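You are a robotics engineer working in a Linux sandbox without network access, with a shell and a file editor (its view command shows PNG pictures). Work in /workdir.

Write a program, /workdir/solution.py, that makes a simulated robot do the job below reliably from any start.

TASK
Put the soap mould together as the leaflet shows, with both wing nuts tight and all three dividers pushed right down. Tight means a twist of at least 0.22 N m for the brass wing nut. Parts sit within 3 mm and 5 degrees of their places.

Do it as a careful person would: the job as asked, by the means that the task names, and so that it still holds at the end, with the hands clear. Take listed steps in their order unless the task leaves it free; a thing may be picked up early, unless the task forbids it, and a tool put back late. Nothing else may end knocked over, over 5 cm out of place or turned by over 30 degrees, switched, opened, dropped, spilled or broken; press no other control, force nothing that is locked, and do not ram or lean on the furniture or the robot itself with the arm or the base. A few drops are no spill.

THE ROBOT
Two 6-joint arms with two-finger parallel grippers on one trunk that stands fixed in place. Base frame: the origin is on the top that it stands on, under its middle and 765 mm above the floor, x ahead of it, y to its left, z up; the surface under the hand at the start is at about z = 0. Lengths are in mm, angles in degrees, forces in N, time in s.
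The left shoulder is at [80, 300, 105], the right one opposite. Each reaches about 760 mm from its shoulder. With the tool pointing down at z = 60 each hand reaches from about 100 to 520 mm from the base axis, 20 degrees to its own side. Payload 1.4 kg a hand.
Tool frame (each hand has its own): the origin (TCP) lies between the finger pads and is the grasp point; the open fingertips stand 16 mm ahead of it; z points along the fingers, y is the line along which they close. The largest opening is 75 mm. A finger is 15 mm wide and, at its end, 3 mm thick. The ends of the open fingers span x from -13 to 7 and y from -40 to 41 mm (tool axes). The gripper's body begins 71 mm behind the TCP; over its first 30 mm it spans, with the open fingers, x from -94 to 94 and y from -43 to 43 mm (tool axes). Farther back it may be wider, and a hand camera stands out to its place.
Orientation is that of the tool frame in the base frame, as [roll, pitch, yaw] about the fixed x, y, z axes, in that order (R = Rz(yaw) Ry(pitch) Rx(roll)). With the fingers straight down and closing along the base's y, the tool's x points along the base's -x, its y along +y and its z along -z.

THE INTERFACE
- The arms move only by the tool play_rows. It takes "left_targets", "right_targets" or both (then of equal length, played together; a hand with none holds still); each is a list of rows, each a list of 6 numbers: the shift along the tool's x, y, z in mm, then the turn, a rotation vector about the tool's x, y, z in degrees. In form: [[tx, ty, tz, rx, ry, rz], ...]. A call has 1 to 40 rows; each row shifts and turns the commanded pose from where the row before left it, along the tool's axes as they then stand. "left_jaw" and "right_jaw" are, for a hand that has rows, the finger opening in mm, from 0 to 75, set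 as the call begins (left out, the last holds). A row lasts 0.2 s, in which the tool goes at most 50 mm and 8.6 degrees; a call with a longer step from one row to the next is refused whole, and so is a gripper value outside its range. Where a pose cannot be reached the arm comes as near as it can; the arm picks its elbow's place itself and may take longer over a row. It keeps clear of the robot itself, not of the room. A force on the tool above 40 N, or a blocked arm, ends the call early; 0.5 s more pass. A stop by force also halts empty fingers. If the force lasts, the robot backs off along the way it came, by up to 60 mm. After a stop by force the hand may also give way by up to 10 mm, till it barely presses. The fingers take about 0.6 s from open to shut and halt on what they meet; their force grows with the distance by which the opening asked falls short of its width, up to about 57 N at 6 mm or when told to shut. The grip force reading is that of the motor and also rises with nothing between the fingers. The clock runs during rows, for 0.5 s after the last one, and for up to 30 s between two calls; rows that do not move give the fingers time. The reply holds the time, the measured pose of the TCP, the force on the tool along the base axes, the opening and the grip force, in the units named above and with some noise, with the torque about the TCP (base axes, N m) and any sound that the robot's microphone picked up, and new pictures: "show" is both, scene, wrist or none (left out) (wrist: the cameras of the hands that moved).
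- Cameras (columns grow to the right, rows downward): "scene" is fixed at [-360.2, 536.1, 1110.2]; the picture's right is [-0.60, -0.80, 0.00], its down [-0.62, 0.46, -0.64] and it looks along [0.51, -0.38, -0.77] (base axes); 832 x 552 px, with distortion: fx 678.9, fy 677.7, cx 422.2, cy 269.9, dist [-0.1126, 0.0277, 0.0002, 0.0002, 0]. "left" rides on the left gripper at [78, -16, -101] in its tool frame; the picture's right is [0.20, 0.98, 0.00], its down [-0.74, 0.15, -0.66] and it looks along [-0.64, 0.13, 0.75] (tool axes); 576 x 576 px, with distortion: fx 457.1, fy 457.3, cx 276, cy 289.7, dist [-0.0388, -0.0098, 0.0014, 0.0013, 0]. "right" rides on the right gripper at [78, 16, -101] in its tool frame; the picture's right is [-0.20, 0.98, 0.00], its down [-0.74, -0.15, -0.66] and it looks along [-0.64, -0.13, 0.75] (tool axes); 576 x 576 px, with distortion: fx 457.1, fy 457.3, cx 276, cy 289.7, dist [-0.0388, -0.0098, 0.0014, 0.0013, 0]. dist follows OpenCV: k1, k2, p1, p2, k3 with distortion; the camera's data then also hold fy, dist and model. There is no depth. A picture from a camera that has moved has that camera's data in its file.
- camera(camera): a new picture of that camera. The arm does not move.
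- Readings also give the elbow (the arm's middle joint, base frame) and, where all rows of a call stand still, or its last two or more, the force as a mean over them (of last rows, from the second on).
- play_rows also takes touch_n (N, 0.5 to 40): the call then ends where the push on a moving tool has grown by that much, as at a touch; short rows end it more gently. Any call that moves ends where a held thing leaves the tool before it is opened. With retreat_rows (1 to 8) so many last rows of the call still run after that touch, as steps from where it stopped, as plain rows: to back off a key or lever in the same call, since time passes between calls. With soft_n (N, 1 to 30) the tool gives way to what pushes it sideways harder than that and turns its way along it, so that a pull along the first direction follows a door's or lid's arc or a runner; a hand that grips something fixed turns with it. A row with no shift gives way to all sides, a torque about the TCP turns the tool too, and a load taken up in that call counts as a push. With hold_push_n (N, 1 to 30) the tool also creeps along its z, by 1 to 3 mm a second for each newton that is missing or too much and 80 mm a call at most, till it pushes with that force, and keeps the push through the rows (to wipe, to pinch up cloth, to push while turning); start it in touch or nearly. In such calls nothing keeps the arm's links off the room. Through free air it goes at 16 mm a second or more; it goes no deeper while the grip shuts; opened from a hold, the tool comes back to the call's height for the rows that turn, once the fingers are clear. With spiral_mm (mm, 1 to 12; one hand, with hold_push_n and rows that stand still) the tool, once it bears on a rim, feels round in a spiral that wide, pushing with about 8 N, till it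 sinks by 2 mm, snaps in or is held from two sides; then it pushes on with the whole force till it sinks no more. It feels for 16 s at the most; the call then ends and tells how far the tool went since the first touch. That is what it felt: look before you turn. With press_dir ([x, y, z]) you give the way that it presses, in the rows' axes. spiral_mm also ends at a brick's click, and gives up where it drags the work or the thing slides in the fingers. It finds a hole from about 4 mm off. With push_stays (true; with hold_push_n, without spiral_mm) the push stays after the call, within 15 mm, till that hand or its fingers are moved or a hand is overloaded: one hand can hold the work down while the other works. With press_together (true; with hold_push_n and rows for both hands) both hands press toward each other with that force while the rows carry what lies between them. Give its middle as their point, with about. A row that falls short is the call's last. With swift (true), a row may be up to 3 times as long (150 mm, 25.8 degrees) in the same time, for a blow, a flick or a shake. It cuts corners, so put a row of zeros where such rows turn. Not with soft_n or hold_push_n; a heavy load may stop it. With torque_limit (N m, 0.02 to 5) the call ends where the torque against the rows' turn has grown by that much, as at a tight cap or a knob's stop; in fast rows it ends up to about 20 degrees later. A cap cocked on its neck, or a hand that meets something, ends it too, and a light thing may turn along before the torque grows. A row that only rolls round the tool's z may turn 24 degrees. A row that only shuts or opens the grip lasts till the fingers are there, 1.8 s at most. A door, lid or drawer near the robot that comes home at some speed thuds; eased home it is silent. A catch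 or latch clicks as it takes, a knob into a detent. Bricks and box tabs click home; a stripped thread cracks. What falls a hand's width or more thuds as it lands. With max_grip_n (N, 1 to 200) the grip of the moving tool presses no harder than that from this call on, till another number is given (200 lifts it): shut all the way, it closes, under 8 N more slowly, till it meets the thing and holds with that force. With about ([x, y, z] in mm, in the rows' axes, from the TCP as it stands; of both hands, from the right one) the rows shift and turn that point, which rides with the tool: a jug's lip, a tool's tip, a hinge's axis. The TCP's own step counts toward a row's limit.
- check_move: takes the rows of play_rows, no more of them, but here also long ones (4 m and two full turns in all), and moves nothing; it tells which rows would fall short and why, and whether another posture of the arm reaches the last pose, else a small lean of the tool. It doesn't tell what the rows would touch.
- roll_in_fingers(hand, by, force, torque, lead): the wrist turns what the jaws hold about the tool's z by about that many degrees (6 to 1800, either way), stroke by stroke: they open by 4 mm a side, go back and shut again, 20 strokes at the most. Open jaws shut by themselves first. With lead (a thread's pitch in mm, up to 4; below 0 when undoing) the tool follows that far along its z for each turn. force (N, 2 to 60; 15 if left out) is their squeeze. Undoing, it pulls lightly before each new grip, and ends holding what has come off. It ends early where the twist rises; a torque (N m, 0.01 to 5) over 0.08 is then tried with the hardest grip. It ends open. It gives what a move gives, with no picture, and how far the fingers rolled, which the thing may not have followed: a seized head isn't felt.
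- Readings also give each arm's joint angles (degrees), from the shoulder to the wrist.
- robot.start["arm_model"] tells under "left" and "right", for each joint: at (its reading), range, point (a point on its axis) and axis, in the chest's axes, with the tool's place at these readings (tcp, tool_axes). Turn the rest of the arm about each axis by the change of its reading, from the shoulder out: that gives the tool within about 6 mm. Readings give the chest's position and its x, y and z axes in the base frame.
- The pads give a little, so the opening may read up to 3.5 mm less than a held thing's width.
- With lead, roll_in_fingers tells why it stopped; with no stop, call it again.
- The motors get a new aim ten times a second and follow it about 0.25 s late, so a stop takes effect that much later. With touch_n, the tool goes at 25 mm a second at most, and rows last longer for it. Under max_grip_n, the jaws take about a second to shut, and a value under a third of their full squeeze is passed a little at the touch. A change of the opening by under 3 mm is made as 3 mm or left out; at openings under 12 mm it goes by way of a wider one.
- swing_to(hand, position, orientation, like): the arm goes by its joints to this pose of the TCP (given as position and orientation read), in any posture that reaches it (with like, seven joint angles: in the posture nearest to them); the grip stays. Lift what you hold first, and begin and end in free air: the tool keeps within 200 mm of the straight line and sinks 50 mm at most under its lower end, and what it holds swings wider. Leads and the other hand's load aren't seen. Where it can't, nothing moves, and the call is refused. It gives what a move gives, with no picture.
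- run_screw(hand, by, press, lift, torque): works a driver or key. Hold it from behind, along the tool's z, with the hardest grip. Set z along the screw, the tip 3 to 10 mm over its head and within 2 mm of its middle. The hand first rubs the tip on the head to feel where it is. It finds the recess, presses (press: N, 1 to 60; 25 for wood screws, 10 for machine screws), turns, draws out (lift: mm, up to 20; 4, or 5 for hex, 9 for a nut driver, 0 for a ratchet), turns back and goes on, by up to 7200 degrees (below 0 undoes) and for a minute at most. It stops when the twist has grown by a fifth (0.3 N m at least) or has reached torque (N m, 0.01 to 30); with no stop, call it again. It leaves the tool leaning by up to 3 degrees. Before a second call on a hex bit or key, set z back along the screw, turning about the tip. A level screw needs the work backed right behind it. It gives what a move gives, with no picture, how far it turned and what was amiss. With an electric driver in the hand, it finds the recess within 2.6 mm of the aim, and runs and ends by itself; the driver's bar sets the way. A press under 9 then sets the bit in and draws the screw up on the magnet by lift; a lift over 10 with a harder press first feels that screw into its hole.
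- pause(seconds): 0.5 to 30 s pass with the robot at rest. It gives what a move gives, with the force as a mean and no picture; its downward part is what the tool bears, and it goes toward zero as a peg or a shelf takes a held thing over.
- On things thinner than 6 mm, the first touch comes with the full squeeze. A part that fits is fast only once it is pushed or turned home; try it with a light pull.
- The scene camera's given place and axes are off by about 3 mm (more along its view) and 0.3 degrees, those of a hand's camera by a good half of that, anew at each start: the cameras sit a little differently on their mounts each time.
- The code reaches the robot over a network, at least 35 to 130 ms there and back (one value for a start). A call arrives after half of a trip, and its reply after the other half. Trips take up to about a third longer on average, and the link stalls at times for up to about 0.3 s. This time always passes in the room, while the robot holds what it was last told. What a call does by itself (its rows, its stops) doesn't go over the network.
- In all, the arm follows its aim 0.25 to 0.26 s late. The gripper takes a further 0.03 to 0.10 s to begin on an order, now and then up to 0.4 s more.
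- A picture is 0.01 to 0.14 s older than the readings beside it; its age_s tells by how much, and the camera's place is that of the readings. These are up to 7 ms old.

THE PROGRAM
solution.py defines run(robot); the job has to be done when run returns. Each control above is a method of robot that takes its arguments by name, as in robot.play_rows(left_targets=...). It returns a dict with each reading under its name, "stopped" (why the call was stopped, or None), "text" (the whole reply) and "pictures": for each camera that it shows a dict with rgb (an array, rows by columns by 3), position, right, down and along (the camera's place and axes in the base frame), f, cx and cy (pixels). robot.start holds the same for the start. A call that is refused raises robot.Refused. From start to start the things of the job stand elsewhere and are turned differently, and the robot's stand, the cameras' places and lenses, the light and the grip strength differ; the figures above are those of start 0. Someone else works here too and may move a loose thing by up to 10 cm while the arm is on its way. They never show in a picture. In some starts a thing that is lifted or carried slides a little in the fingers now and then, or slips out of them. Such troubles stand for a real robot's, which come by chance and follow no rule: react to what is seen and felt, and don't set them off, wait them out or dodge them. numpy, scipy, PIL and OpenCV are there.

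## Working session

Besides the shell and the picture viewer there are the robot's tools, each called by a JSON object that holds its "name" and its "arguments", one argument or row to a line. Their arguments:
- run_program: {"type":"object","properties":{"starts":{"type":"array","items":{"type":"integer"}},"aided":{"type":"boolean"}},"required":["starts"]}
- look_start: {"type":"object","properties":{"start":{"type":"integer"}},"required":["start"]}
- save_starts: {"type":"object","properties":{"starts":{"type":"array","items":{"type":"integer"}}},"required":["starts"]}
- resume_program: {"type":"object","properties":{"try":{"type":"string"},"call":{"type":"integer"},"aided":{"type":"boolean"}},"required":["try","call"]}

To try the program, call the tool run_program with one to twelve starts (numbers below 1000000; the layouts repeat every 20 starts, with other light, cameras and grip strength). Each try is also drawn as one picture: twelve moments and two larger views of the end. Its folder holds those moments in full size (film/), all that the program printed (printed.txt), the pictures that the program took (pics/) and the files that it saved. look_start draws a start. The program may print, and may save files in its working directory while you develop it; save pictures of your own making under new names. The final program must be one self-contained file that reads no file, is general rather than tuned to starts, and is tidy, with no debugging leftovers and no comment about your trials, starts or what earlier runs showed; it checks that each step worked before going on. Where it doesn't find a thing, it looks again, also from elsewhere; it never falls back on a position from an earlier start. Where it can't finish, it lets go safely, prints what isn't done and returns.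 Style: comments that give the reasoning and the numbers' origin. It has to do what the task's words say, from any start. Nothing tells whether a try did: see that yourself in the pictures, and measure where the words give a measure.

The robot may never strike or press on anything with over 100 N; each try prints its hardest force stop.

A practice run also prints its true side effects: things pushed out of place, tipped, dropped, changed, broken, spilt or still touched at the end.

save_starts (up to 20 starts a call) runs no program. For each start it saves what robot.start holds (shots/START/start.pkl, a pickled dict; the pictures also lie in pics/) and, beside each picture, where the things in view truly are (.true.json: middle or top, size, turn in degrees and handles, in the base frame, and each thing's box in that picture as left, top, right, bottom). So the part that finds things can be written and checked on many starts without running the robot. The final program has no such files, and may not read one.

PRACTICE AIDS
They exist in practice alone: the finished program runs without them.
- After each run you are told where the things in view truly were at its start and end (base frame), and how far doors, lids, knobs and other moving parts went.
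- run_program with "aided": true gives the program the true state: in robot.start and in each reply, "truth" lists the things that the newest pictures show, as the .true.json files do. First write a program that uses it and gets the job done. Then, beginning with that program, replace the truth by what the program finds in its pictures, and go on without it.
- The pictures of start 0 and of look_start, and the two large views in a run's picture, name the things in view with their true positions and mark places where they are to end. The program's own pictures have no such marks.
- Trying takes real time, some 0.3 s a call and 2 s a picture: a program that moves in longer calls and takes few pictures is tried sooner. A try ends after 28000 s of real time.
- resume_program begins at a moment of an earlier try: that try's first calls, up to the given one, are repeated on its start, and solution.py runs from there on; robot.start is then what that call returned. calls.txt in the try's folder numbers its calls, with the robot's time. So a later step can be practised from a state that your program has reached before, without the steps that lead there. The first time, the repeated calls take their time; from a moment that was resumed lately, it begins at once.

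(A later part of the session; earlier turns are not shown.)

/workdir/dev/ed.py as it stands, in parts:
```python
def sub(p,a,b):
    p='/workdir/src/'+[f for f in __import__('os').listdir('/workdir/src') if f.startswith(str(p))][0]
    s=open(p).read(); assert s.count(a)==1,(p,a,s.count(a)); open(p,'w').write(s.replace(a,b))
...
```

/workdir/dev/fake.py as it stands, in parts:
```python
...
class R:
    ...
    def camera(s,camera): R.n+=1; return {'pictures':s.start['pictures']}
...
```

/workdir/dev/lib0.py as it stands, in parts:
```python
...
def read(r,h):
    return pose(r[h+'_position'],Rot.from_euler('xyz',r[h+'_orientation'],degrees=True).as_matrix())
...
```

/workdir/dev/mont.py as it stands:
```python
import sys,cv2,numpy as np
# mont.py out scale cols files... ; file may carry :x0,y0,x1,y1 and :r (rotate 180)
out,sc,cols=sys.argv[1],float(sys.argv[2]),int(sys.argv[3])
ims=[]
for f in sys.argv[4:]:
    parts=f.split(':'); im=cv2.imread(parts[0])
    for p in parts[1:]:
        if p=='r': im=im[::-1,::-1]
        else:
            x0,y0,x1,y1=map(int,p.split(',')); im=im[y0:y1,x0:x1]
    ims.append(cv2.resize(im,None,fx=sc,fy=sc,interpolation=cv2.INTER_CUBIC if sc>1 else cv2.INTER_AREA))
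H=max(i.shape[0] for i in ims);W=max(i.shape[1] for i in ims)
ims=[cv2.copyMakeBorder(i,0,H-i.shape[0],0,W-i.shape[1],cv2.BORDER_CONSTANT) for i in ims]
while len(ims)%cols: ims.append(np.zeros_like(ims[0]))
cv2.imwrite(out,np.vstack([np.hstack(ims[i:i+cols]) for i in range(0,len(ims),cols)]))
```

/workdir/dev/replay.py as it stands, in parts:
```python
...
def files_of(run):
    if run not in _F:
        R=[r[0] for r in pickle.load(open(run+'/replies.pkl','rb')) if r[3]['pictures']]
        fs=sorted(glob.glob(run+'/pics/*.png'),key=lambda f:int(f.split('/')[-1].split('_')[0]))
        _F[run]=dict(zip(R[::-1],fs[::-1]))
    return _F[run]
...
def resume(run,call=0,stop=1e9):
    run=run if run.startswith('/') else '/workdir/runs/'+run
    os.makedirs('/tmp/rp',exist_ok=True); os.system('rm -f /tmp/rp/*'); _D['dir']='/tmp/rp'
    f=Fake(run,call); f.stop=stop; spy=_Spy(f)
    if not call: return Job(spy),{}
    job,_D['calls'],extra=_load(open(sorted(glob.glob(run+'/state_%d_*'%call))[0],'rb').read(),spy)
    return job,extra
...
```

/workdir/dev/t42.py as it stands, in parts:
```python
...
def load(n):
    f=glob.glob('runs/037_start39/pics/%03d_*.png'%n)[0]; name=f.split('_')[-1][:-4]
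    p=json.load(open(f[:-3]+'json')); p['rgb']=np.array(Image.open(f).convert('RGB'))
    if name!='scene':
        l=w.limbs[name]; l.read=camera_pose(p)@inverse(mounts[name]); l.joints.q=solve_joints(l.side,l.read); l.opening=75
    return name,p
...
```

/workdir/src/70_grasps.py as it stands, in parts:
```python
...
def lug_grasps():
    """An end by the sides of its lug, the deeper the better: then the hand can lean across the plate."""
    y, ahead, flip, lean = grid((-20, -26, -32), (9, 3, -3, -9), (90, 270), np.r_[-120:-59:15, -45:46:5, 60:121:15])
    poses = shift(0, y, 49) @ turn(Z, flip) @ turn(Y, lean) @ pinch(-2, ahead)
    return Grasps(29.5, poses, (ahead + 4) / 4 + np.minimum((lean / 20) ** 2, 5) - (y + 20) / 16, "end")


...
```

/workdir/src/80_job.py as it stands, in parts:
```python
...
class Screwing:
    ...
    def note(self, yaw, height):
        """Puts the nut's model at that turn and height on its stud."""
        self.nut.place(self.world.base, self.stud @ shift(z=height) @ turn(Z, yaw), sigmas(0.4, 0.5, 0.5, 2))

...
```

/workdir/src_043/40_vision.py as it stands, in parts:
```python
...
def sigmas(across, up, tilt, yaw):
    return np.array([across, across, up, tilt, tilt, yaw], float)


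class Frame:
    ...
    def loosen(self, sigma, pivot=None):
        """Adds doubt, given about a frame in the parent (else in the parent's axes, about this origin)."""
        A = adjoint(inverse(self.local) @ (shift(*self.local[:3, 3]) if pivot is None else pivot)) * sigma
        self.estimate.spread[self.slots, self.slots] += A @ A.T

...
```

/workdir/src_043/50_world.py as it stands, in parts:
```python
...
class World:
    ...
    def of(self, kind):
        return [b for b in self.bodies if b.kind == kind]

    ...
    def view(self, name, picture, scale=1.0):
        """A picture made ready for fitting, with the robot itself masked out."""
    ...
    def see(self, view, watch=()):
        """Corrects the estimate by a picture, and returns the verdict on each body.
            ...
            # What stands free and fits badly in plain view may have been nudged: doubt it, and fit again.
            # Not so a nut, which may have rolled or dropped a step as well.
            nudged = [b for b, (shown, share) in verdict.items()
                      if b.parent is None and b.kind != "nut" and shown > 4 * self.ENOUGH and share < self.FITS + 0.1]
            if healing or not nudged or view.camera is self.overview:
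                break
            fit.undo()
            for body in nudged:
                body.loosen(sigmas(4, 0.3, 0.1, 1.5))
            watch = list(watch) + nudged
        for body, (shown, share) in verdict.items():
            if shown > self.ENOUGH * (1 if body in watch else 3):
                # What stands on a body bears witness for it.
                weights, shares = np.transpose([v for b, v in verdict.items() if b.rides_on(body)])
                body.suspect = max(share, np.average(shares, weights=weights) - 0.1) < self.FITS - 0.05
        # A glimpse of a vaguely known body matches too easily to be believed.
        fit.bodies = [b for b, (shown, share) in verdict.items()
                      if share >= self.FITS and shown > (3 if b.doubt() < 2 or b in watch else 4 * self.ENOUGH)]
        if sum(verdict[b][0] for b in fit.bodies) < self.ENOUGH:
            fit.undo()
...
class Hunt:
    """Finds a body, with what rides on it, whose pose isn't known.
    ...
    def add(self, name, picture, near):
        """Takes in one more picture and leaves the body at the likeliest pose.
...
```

```bash
cd /workdir && python3 dev/mont.py v/a.png 0.9 3 runs/043_start94/o0546_left.jpg runs/043_start94/o0550_left.jpg runs/043_start94/o0629_left.jpg; sed -n '1,/^class World/p' src/50_world.py; sed -n '/^class Fit/,$p' src/40_vision.py
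```

```text
class Limb:
    """Where an arm and its camera truly are, as far as the estimate knows."""

    def __init__(self, estimate, name, start):
        self.estimate, self.name, self.side = estimate, name, 1 if name == "left" else -1
        self.joints = Joints(estimate, self.side)
        self.hand = Frame(estimate, self.joints, sigma=sigmas(0.7, 0.7, 1.0, 1.0))
        self.tool = Frame(estimate, self.hand, sigma=self.UNEXPLAINED)
        self.note(start)
        picture = start["pictures"][name]
        self.lens = Lens(picture)
        self.camera = Frame(estimate, self.tool, inverse(self.read) @ camera_pose(picture), sigmas(1.7, 1.7, 0.25, 0.25))
        self.q_seen = self.joints.q

    # What the joints' terms leave unexplained; it changes smoothly with the posture.
    UNEXPLAINED = sigmas(0.8, 0.8, 0.25, 0.25)

    def note(self, reply):
        """Takes in the readings of a reply."""
        self.read = shift(*reply[self.name + "_position"])
        self.read[:3, :3] = Rotation.from_euler("xyz", reply[self.name + "_orientation"], degrees=True).as_matrix()
        q = solve_joints(self.side, self.read)
        self.joints.q = q if np.isfinite(q).all() else np.delete(reply[self.name + "_joint angles"], 2)
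        self.time, self.opening = reply["time_s"], reply[self.name + "_opening"]
        self.force = np.array(reply.get(self.name + "_mean force", reply[self.name + "_force"]))
        self.torque = np.array(reply[self.name + "_wrist_torque"])

    def age(self):
        """Lets go of the unexplained part, the more the farther the joints went since the last picture."""
        keep = 0.98 * np.exp(-0.5 * (norm(self.joints.q - self.q_seen) / 40) ** 2)
        self.estimate.forget(self.tool.slots, keep)
        self.tool.loosen(self.UNEXPLAINED * np.sqrt(1 - keep ** 2))
        self.q_seen = self.joints.q

    def frames(self, q):
        """The true frames of the links, and last the tool's, at these readings."""
        stand = self.joints.parent.pose()
        frames = [stand @ F for F in chain(self.side, self.joints.true(np.asarray(q)))]
        return frames[:-1] + [frames[-1] @ self.hand.relative() @ self.tool.relative()]

    def solve(self, T):
        """The joint readings at which the tool truly is at T."""
        wanted = inverse(self.joints.parent.pose()) @ T @ inverse(self.hand.relative() @ self.tool.relative())
        q = true = solve_joints(self.side, wanted)
        for _ in range(3):
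            q = true - (self.joints.true(q) - q)
        return q


def robot_outline(limb, other, camera, tool=None, opening=None):
    """The pieces and balls of both arms, in the axes of a camera (limb's own, or the scene's)."""
    back = inverse(camera)
    pieces, balls = [apply(back, p) for p in MAST], []
    for arm in (limb, other):
        mine = arm is limb and tool is not None
        T = back @ (tool if mine else arm.tool.pose())
        pieces += [apply(T, p) for p in hand_pieces(opening if mine else arm.opening)]
        if not mine:
            pieces += [apply(T, p) for p in camera_pieces(arm.side)]
            centres, radii = arm_balls(arm.frames(arm.joints.q))
            balls += zip(apply(back, centres), radii)
    return pieces, balls


class World:
class Fit:
    """Fits the estimate to one picture. It works in z, the change counted in standard deviations."""

    def __init__(self, estimate, view, bodies, screens, spread=None):
        self.estimate, self.view, self.bodies, self.screens = estimate, view, list(bodies), screens
        values, vectors = np.linalg.eigh(estimate.spread if spread is None else spread)
        self.root = (vectors * np.sqrt(values.clip(0)))[:, values > 1e-9]
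        self.prior, self.z = estimate.mean.copy(), np.zeros(self.root.shape[1])
        self.random = np.random.default_rng(0)
        self.move(0)

    def move(self, step):
        self.z = self.z + step
        self.estimate.mean = self.prior + self.root @ self.z
        self.contour = c = Contour(self.view, self.view.camera.pose(), self.bodies, self.screens)
        self.rates = c.rates(self.view, self.view.camera, self.bodies) @ self.root

    def equations(self, chosen, step, width=SHARP):
        """The normal equations for a further step, from the prior and the chosen points."""
        c, rates = self.contour, self.rates[chosen]
        gaps, strength = self.view.match(c.pixels[chosen] + rates @ step, c.bins[chosen])
        weights = c.weights[chosen] * strength / width ** 2 / (1 + 0.5 * (gaps ** 2).sum(1) / width ** 2) ** 2
        across = np.einsum("nik,ni->nk", rates, c.normals[chosen])
        return (np.eye(len(step)) + across.T @ (across * weights[:, None]),
                across.T @ (weights * (gaps * c.normals[chosen]).sum(1)) - self.z - step)

    def polish(self, widths=(2.0, 1.5, SHARP, SHARP, SHARP)):
        step = np.zeros_like(self.z)
        for width in widths:
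            step = step + np.linalg.solve(*self.equations(slice(None), step, width))
        self.move(step)

    def search(self, group, count=3000):
        """Finds the best fit for a group of bodies, among those that the other bodies allow.

        Parallel edges give many false local fits, so it draws many guesses,
        lets the best ones settle, and then does the same round the winner.
        """
        c = self.contour
        mine = np.isin(c.owner, [self.bodies.index(b) for b in group if b in self.bodies])
        if mine.sum() < 8:
            return
        H, g = self.equations(~mine, np.zeros_like(self.z))
        centre, root = np.linalg.solve(H, g), np.linalg.inv(np.linalg.cholesky(H)).T
        i = self.random.permutation(np.flatnonzero(mine))[:320]
        weights = c.weights[i] * mine.sum() / len(i)
        rates = self.rates[i] @ root
        # Only the few directions that move these edges are searched; sizes are in pixels.
        across = np.einsum("nik,ni->nk", rates, c.normals[i])
        squares, ways = np.linalg.eigh(across.T @ across / len(i))
        sizes = np.sqrt(squares[::-1].clip(0))
        if sizes[0] < 0.5:
            return
        ways = ways[:, ::-1][:, :min(12, (sizes > 0.15).sum())]
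        rates = (rates @ ways).astype(np.float32)
        across = np.einsum("nik,ni->nk", rates, c.normals[i])
        # Guesses are counted from the present fit, which lies at `now` in the prior.
        now = -ways.T @ np.linalg.solve(root, centre)

        def evaluate(guesses, width):
            pixels = c.pixels[i].astype(np.float32) + np.tensordot((guesses - now).astype(np.float32), rates, (1, 2))
            gaps, strength = self.view.match(pixels, c.bins[i])
            shown = self.view.shows(pixels, c.depths[i]) * weights
            scores = (shown * (agreement(gaps, strength, width) - CHANCE)).sum(1) - 0.5 * (guesses ** 2).sum(1)
            return scores, gaps, shown * strength

        def settle(guesses, widths):
            for width in widths:
                _, gaps, w = evaluate(guesses, width)
                w = w / width ** 2 / (1 + 0.5 * (gaps ** 2).sum(-1) / width ** 2) ** 2
                H = (w[:, None] * across.T) @ across + np.eye(len(now))
                g = (w * (gaps * c.normals[i]).sum(-1)) @ across - guesses
                guesses = guesses + np.linalg.solve(H, g[..., None])[..., 0]
            return guesses[np.argsort(-evaluate(guesses, 1.5)[0])]

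        best = now[None]
        for reach in (1.3, 0.4, 0.15):
            width = np.clip(0.25 * reach * sizes[0], 1.5, 4.0)
            draws = int(np.clip(40 * reach * sizes[0] ** 1.5, 60, count))
            around = best[self.random.integers(len(best), size=draws)] * (reach < 1)
            # Some guesses differ in a few directions only: that is how a fit slides along its edges.
            varied = self.random.random((draws, len(now))) < (1 if reach > 1 else 0.4)
            guesses = around + np.where(varied, reach, 0.02) * self.random.standard_normal(varied.shape)
            guesses = guesses[np.argsort(-evaluate(guesses, width)[0])[:max(24, draws // 25)]]
            best = settle(np.vstack([best, guesses]), (width, width, 0.7 * width + 0.45, 2.0, 1.5, 1.5))[:6]
        self.move(root @ ways @ (best[0] - now))

    def verdict(self):
        """For each body: the weight of its edges in view, and the share that the picture bears out."""
        c = self.contour
        found = agreement(*self.view.match(c.pixels, c.bins), 1.5)
        shown, met = (np.bincount(c.owner, w, len(self.bodies)) for w in (c.weights, c.weights * found))
        return {b: (s, m / max(s, 1e-9)) for b, s, m in zip(self.bodies, shown, met)}

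    def spread(self):
        """The doubt that is left after this fit."""
        H, _ = self.equations(slice(None), np.zeros_like(self.z))
        return self.root @ np.linalg.solve(H, self.root.T)

    def commit(self):
        self.estimate.spread = self.spread()

    def undo(self):
        self.estimate.mean = self.prior
```

View /workdir/v/a.png

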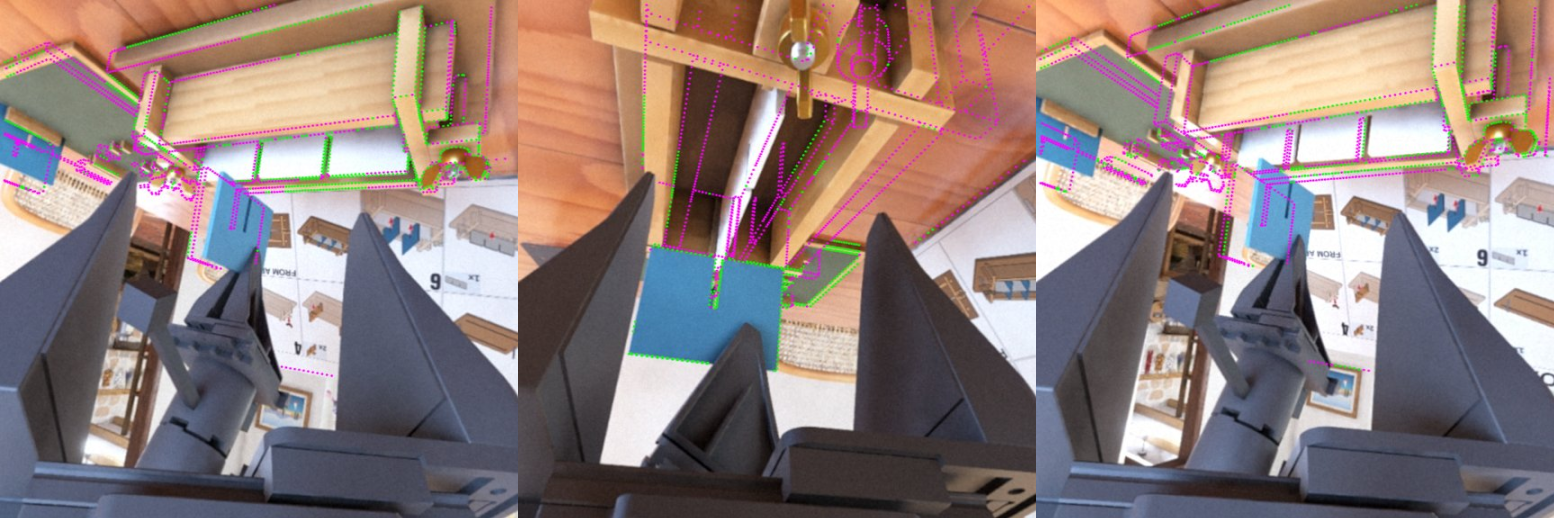

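```bash
cd /workdir && python3 - <<'E'
exec(open('dev/ed.py').read())
sub(70,'(9, 3, -3, -9), (90, 270)','(9, 2, -5), (90, 270)')
sub(70,'(ahead + 4) / 4 +','(ahead + 5) / 3 +')
sub(70,'''"""An end by the sides of its lug, the deeper the better: then the hand can lean across the plate."""''','''"""An end by the sides of its lug, at best as deep as the pads reach: then the hand can lean across the plate."""''')
sub(50,'''                body.loosen(sigmas(4, 0.3, 0.1, 1.5))
''','''                body.loosen(sigmas(4, 0.3, 0.1, 1.5))
            # If several seem to have moved at once, it is likelier the hand that is off.
            view.camera.parent.loosen(sigmas(5, 5, 1.3, 1.3) * (len(nudged) > 1))
''')
E
sed -n '/^class Estimate/,/^class Joints/p' src/40_vision.py | head -120; cat dev/replay.py | head -40; ls runs/043_start82/pics | head -5; ls runs/043_start82/*.pkl runs/043_start94/*.pkl | tr '\n' ' '
```

```text
class Estimate:
    """The filter's state."""

    SIZE = 176      # room for 42 entries for each arm, and 6 for the scene camera, the fingers and each of 13 things

    def __init__(self):
        self.mean = np.zeros(self.SIZE)
        self.spread = np.zeros((self.SIZE, self.SIZE))      # the covariance
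        self.used = 0

    def allot(self, count):
        self.used += count
        return slice(self.used - count, self.used)

    def forget(self, slots, keep=0.0):
        self.mean[slots] *= keep
        self.spread[slots] *= keep
        self.spread[:, slots] *= keep


def sigmas(across, up, tilt, yaw):
    return np.array([across, across, up, tilt, tilt, yaw], float)


class Frame:
    """A pose: that of the parent frame, then a given one, then an estimated correction."""

    def __init__(self, estimate, parent=None, local=None, sigma=(0,) * 6):
        self.estimate, self.slots = estimate, estimate.allot(6)
        self.place(parent, shift() if local is None else local, sigma)

    def place(self, parent, local, sigma, pivot=None):
        self.parent, self.local = parent, local
        self.estimate.forget(self.slots)
        self.loosen(sigma, pivot)

    def loosen(self, sigma, pivot=None):
        """Adds doubt, given about a frame in the parent (else in the parent's axes, about this origin)."""
        A = adjoint(inverse(self.local) @ (shift(*self.local[:3, 3]) if pivot is None else pivot)) * sigma
        self.estimate.spread[self.slots, self.slots] += A @ A.T

    def relative(self):
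        return self.local @ to_pose(self.estimate.mean[self.slots])

    def pose(self):
        return self.parent.pose() @ self.relative() if self.parent else self.relative()

    def motion(self):
        """6 x SIZE: how this frame moves, in the outer axes, with each entry of the estimate."""
        M = self.parent.motion() if self.parent else np.zeros((6, Estimate.SIZE))
        M[:, self.slots] += adjoint(self.pose())
        return M

    def rides_on(self, other):
        return self is other or (self.parent is not None and self.parent.rides_on(other))


class Joints(Frame):
# exec(open('/workdir/dev/replay.py').read()); job=resume('runs/006_start0', 56); job.run()
import os; os.environ.setdefault('OPENBLAS_NUM_THREADS','1')
exec(open('/workdir/dev/env.py').read())
RESUME=''
exec(compile(open('/workdir/dev/hooks.py').read(),'hooks','exec'))
_F={}
def files_of(run):
    if run not in _F:
        R=[r[0] for r in pickle.load(open(run+'/replies.pkl','rb')) if r[3]['pictures']]
        fs=sorted(glob.glob(run+'/pics/*.png'),key=lambda f:int(f.split('/')[-1].split('_')[0]))
        _F[run]=dict(zip(R[::-1],fs[::-1]))
    return _F[run]
class Done(Exception): pass
class Fake:
    class Refused(Exception): pass
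    def __init__(s,run,after=0):
        s.run=run; R=pickle.load(open(run+'/replies.pkl','rb')); s.R=[r for r in R if r[0]>after]; s.stop=1e9
        s.start=pickle.load(open(run+'/start.pkl','rb')) if os.path.exists(run+'/start.pkl') else None
    def __getattr__(s,name):
        def call(**kw):
            if not s.R or s.R[0][0]>s.stop: raise Done()
            n,nm,k,r=s.R.pop(0)
            assert nm==name,(n,nm,name)
            for c,p in r['pictures'].items(): p['rgb']=cv2.imread(files_of(s.run)[n])[...,::-1].copy()
            return r
        return call
def resume(run,call=0,stop=1e9):
    run=run if run.startswith('/') else '/workdir/runs/'+run
    os.makedirs('/tmp/rp',exist_ok=True); os.system('rm -f /tmp/rp/*'); _D['dir']='/tmp/rp'
    f=Fake(run,call); f.stop=stop; spy=_Spy(f)
    if not call: return Job(spy),{}
    job,_D['calls'],extra=_load(open(sorted(glob.glob(run+'/state_%d_*'%call))[0],'rb').read(),spy)
    return job,extra
def picture_of(run,n):
    run=run if run.startswith('/') else '/workdir/runs/'+run
    f=files_of(run)[n]; p=json.load(open(f[:-4]+'.json')); p['rgb']=cv2.imread(f)[...,::-1].copy(); return f[:-4].split('_')[-1],p
def state_at(run,call):
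    "the last checkpoint before a call, with the arms' readings of that call"
    ns=[int(f.split('state_')[1].split('_')[0]) for f in glob.glob(f'/workdir/runs/{run}/state_*')]
    job,extra=resume(run,max(n for n in ns if n<=call))
000_left.json
000_left.png
000_right.json
000_right.png
000_scene.json
runs/043_start82/replies.pkl runs/043_start82/start.pkl runs/043_start82/state_109_hover.pkl runs/043_start82/state_117_side.pkl runs/043_start82/state_140_end_stuck.pkl runs/043_start82/state_25_survey.pkl runs/043_start82/state_326_end_stuck.pkl runs/043_start82/state_523_end_stuck.pkl runs/043_start82/state_604_side.pkl runs/043_start82/state_609_side_stuck.pkl runs/043_start82/state_625_side.pkl runs/043_start82/state_648_side_stuck.pkl runs/043_start82/state_665_side_stuck.pkl runs/043_start82/state_677_side.pkl runs/043_start82/state_697_side_stuck.pkl runs/043_start82/state_708_side.pkl runs/043_start82/state_725_side_stuck.pkl runs/043_start82/state_73_hover.pkl runs/043_start82/state_765_side_stuck.pkl runs/043_start82/state_778_side.pkl runs/043_start82/state_797_side_stuck.pkl runs/043_start82/state_809_side.pkl runs/043_start82/state_838_side.pkl runs/043_start82/state_83_side.pkl runs/043_start94/replies.pkl runs/043_start94/start.pkl runs/043_start94/state_121_hover.pkl runs/043_start94/state_131_side.pkl runs/043_start94/state_157_hover.pkl runs/043_start94/state_170_end.pkl runs/043_start94/state_198_end.pkl runs/043_start94/state_224_hover.pkl runs/043_start94/state_23_survey.pkl runs/043_start94/state_244_end.pkl runs/043_start94/state_273_hover.pkl runs/043_start94/state_283_nut.pkl runs/043_start94/state_349_nut.pkl runs/043_start94/state_381_nut.pkl runs/043_start94/state_391_hover.pkl runs/043_start94/state_400_nut.pkl runs/043_start94/state_468_nut.pkl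 runs/043_start94/state_491_hover.pkl runs/043_start94/state_504_long.pkl runs/043_start94/state_521_long.pkl runs/043_start94/state_546_short_stuck.pkl runs/043_start94/state_583_short.pkl runs/043_start94/state_629_short_stuck.pkl runs/043_start94/state_649_short.pkl runs/043_start94/state_697_hover.pkl runs/043_start94/state_731_short.pkl runs/043_start94/state_753_hover.pkl runs/043_start94/state_777_short.pkl runs/043_start94/state_85_hover.pkl runs/043_start94/state_95_side.pkl 
```

```bash
cd /workdir && cat > dev/t57.py <<'E'
exec(open('/workdir/dev/replay.py').read())
def pics(run,job,calls):
    run='/workdir/runs/'+run
    for n,nm,k,r in pickle.load(open(run+'/replies.pkl','rb')):
        if nm=='play_rows' and n<=max(calls):
            for l in job.world.limbs.values(): l.note(r)
        if n in calls:
            (c,p),=r['pictures'].items(); p['rgb']=cv2.imread(files_of(run)[n])[...,::-1].copy(); yield n,c,p
if sys.argv[1]=='94':
    job,_=resume('043_start94',521); w=job.world
    for n,c,p in pics('043_start94',job,[546,550,554]):
        w.see(w.view(c,p)); print(job.left.limb.joints.q)
    print(open('/tmp/rp/log.txt').read())
if sys.argv[1]=='82':
    def dev(*a): print(*a)
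    for calls in eval(sys.argv[2]):
        job,_=resume('043_start82',523); w=job.world; end=[b for b in w.of('end') if not b.known][0]; h=Hunt(w,end); print(calls)
        for n,c,p in pics('043_start82',job,calls):
            w.see(w.view(c,p)); t=time.time(); h.add(c,p,np.array([316.5,-54,20])); print('  %.0fs'%(time.time()-t))
E
python3 dev/t57.py 94 & python3 dev/t57.py 82 "[[145,149]]"; wait; python3 dev/mont.py v/a.png 0.9 3 runs/043_start82/o0145_right.jpg runs/043_start82/o0149_right.jpg /tmp/rp/o0521_left.jpg
```

```text
[ 81.44 -55.06 120.58  75.81 111.25  33.71]
[ 13.2  -12.13 107.25  73.4   63.19 -73.56]
[ 12.32 -11.65 106.81  73.95  63.25 -73.81]
521 0s     see left 10.0/3.42 ba:65/0.54 ri:94/0.59 si:50/0.66 si:30/0.56 en:44/0.56 en:45/0.58 lo:52/0.59 sh:17/0.79 sh:16/0.14 nu:23/0.52 nu:35/0.54
521 0s     see left 10.1/3.52 ba:34/0.65 ri:76/0.33 si:34/0.70 si:42/0.69 en:47/0.49 en:35/0.62 lo:53/0.58 sh:20/0.09 sh:20/0.09 nu:27/0.04 nu:55/0.54
521 0s     see left 0.2/0.11 ba:34/0.58 ri:76/0.34 si:34/0.68 si:43/0.66 en:47/0.46 en:38/0.57 lo:53/0.67 sh:20/0.08 sh:19/0.07 nu:27/0.06 nu:57/0.53

[145, 149]
    see right 0.9/0.23 ba:77/0.49 ri:34/0.85 si:44/0.61 si:33/0.12 en:21/0.84 nu:47/0.76
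  find? end [316.5 -54.   20. ] [300.16 -65.75  51.12] 3.9120481455614615 -1 [9.44 6.57 4.9  4.26 1.52]
  7s
    see right 0.9/0.39 ba:64/0.32 ri:50/0.63 si:16/0.73 si:40/0.35 en:75/0.71
  find? end [316.5 -54.   20. ] [298.26 -62.97  57.54] 171.07254555626193 -2 [15.93 14.22 13.89  8.59  7.65]
  8s
```

```bash
cd /workdir && sed -n '/^class Joints/,/^class Body/p' src/40_vision.py && cat > dev/t58.py <<'E'
import glob,pickle,re,numpy as np
rows=[]
for d in glob.glob('/workdir/runs/04[0-3]_*')+glob.glob('/workdir/runs/036_*'):
    R={r[0]:r[3] for r in pickle.load(open(d+'/replies.pkl','rb'))}
    for l in open(d+'/log.txt'):
        w=l.split()
        if len(w)>5 and w[2]=='see' and w[3]!='scene' and int(w[0])>2:
            n=int(w[0])
            while n>1 and w[3]+'_joint angles' not in R.get(n,{}): n-=1
            if w[3]+'_joint angles' not in R.get(n,{}): continue
            q=np.delete(R[n][w[3]+'_joint angles'],2); v=np.array([[float(x) for x in t.split(':')[1].split('/')] for t in w[5:]])
            if v[:,0].sum()>60: rows.append((q[1],q[2],float(w[4].split('/')[1]),v[:,0]@v[:,1]/v[:,0].sum(),d[-11:],int(w[0])))
A=np.array([r[:4] for r in rows])
for lo in range(-80,20,5):
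    m=(A[:,0]>=lo)&(A[:,0]<lo+5)
    if m.any(): print(lo,m.sum(),np.percentile(A[m,2],[50,90]).round(2),np.percentile(A[m,3],[10,50]).round(2))
E
python3 dev/t58.py
```

```text
class Joints(Frame):
    """An arm's hand, from its joint readings plus each joint's offset, scale error and sag."""

    def __init__(self, estimate, side):
        self.estimate, self.side, self.q = estimate, side, None
        self.parent = Frame(estimate, sigma=sigmas(3, 3, 0.5, 0.5))
        self.slots = estimate.allot(18)
        # The brief gives 2 to 6 degrees at the hand; fixed offsets make most of that.
        estimate.spread[self.slots, self.slots] = np.diag([2.2 ** 2] * 6 + [0.8 ** 2] * 12)

    @staticmethod
    def terms(q):
        """6 x 18 for each posture: what each entry of the estimate adds to each joint."""
        T = np.zeros(q.shape + (18,))
        six = np.arange(6)
        T[..., six, six] = 1
        T[..., six, six + 6] = (q - (30, 10, 90, 80, 90, 0)) / 90
        # Each link's weight bends the joints before it, by the sine of its lean.
        leans = np.sin((np.cumsum(q[..., 1:4], -1) - (0, 14, 0)) * RAD)
        T[..., [1, 1, 2, 1, 2, 3], six + 12] = leans[..., [0, 1, 1, 2, 2, 2]]
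        return T

    def true(self, q):
        return q + self.terms(q) @ self.estimate.mean[self.slots]

    def relative(self):
        return chain(self.side, self.true(self.q))[-1]

    def motion(self):
        M = self.parent.motion()
        turns = joint_motions(self.side, chain(self.side, self.true(self.q)))
        M[:, self.slots] += adjoint(self.parent.pose()) @ turns @ self.terms(self.q)
        return M


class Body(Frame):
-60 2 [0.62 1.02] [0.39 0.55]
-55 23 [0.07 0.45] [0.35 0.46]
-50 55 [0.03 0.45] [0.53 0.64]
-45 43 [0.02 0.33] [0.62 0.65]
-40 94 [0.05 0.37] [0.61 0.66]
-35 214 [0.05 0.3 ] [0.59 0.66]
-30 391 [0.05 0.36] [0.59 0.65]
-25 430 [0.06 0.43] [0.6  0.66]
-20 504 [0.08 0.43] [0.59 0.66]
-15 419 [0.11 0.43] [0.6  0.66]
-10 608 [0.08 0.39] [0.6  0.67]
-5 692 [0.11 0.38] [0.61 0.68]
0 709 [0.14 0.45] [0.62 0.69]
5 772 [0.11 0.4 ] [0.62 0.69]
10 648 [0.12 0.38] [0.6  0.68]
15 871 [0.1  0.38] [0.61 0.68]
```

```bash
cd /workdir && cat >> dev/t58.py <<'E'
lev=264*np.sin(np.radians(A[:,0]))*0.82+252*np.sin(np.radians(A[:,0]+A[:,1]-14))*0.5
for lo in range(-120,20,10):
    m=(lev>=lo)&(lev<lo+10)
    if m.any(): print('lever',lo,m.sum(),np.percentile(A[m,3],[0,10,50]).round(2))
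for r,l in sorted(zip(rows,lev),key=lambda p:p[0][0])[:60:2]: print(np.round(r[:4],2),round(l),r[4:])
E
python3 dev/t58.py | tail -44
```

```text
0 709 [0.14 0.45] [0.62 0.69]
5 772 [0.11 0.4 ] [0.62 0.69]
10 648 [0.12 0.38] [0.6  0.68]
15 871 [0.1  0.38] [0.61 0.68]
lever -80 2 [0.26 0.27 0.3 ]
lever -70 18 [0.34 0.37 0.44]
lever -60 18 [0.33 0.39 0.62]
lever -50 29 [0.56 0.57 0.6 ]
lever -40 21 [0.61 0.62 0.64]
lever -30 22 [0.5  0.62 0.65]
lever -20 37 [0.55 0.63 0.68]
lever -10 72 [0.42 0.61 0.65]
lever 0 113 [0.37 0.6  0.66]
lever 10 166 [0.46 0.59 0.66]
[-5.730e+01  1.564e+02  1.200e-01  7.400e-01] -57 ('036_start35', 303)
[-54.8  120.8    0.32   0.26] -78 ('043_start94', 629)
[-53.   122.8    0.22   0.35] -69 ('043_start76', 646)
[-5.280e+01  1.228e+02  6.000e-02  3.400e-01] -68 ('043_start76', 651)
[-5.280e+01  1.228e+02  5.000e-02  3.900e-01] -68 ('043_start76', 655)
[-5.280e+01  1.228e+02  6.000e-02  4.200e-01] -68 ('043_start76', 666)
[-5.280e+01  1.228e+02  5.000e-02  4.400e-01] -68 ('043_start76', 677)
[-5.280e+01  1.228e+02  3.000e-02  4.600e-01] -68 ('043_start76', 685)
[-5.280e+01  1.228e+02  3.000e-02  4.700e-01] -68 ('043_start76', 694)
[-51.3  160.     0.41   0.59] -43 ('42_start101', 247)
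[-50.9  122.7    0.59   0.67] -61 ('036_start35', 716)
[-5.090e+01  1.227e+02  3.000e-02  6.600e-01] -61 ('036_start35', 725)
[-50.7  159.6    0.21   0.59] -42 ('041_start41', 237)
[-5.000e+01  1.231e+02  4.000e-02  6.400e-01] -58 ('041_start79', 578)
[-5.000e+01  1.231e+02  1.000e-02  6.400e-01] -58 ('041_start79', 589)
[-5.000e+01  1.231e+02  1.000e-02  6.400e-01] -58 ('041_start79', 597)
[-4.940e+01  1.223e+02  4.000e-02  3.300e-01] -56 ('040_start39', 608)
[-4.940e+01  1.223e+02  8.000e-02  3.900e-01] -56 ('040_start39', 613)
[-49.4  122.3    0.14   0.52] -56 ('040_start39', 621)
[-4.870e+01  1.555e+02  1.000e-02  7.600e-01] -37 ('036_start35', 310)
[-48.4  120.5    0.14   0.62] -55 ('041_start66', 619)
[-4.840e+01  1.205e+02  8.000e-02  6.300e-01] -55 ('041_start66', 629)
[-4.660e+01  1.433e+02  2.000e-02  6.900e-01] -32 ('041_start69', 331)
[-46.6  121.     0.56   0.65] -48 ('041_start75', 574)
[-4.66e+01  1.21e+02  3.00e-02  6.60e-01] -48 ('041_start75', 584)
[-4.66e+01  1.21e+02  2.00e-02  6.40e-01] -48 ('041_start75', 592)
[-46.2  121.3    0.76   0.57] -46 ('040_start55', 570)
[-4.610e+01  1.213e+02  1.100e-01  5.700e-01] -46 ('040_start55', 579)
[-4.610e+01  1.213e+02  3.000e-02  5.900e-01] -46 ('040_start55', 589)
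[-4.610e+01  1.213e+02  1.000e-02  5.700e-01] -46 ('040_start55', 598)
```

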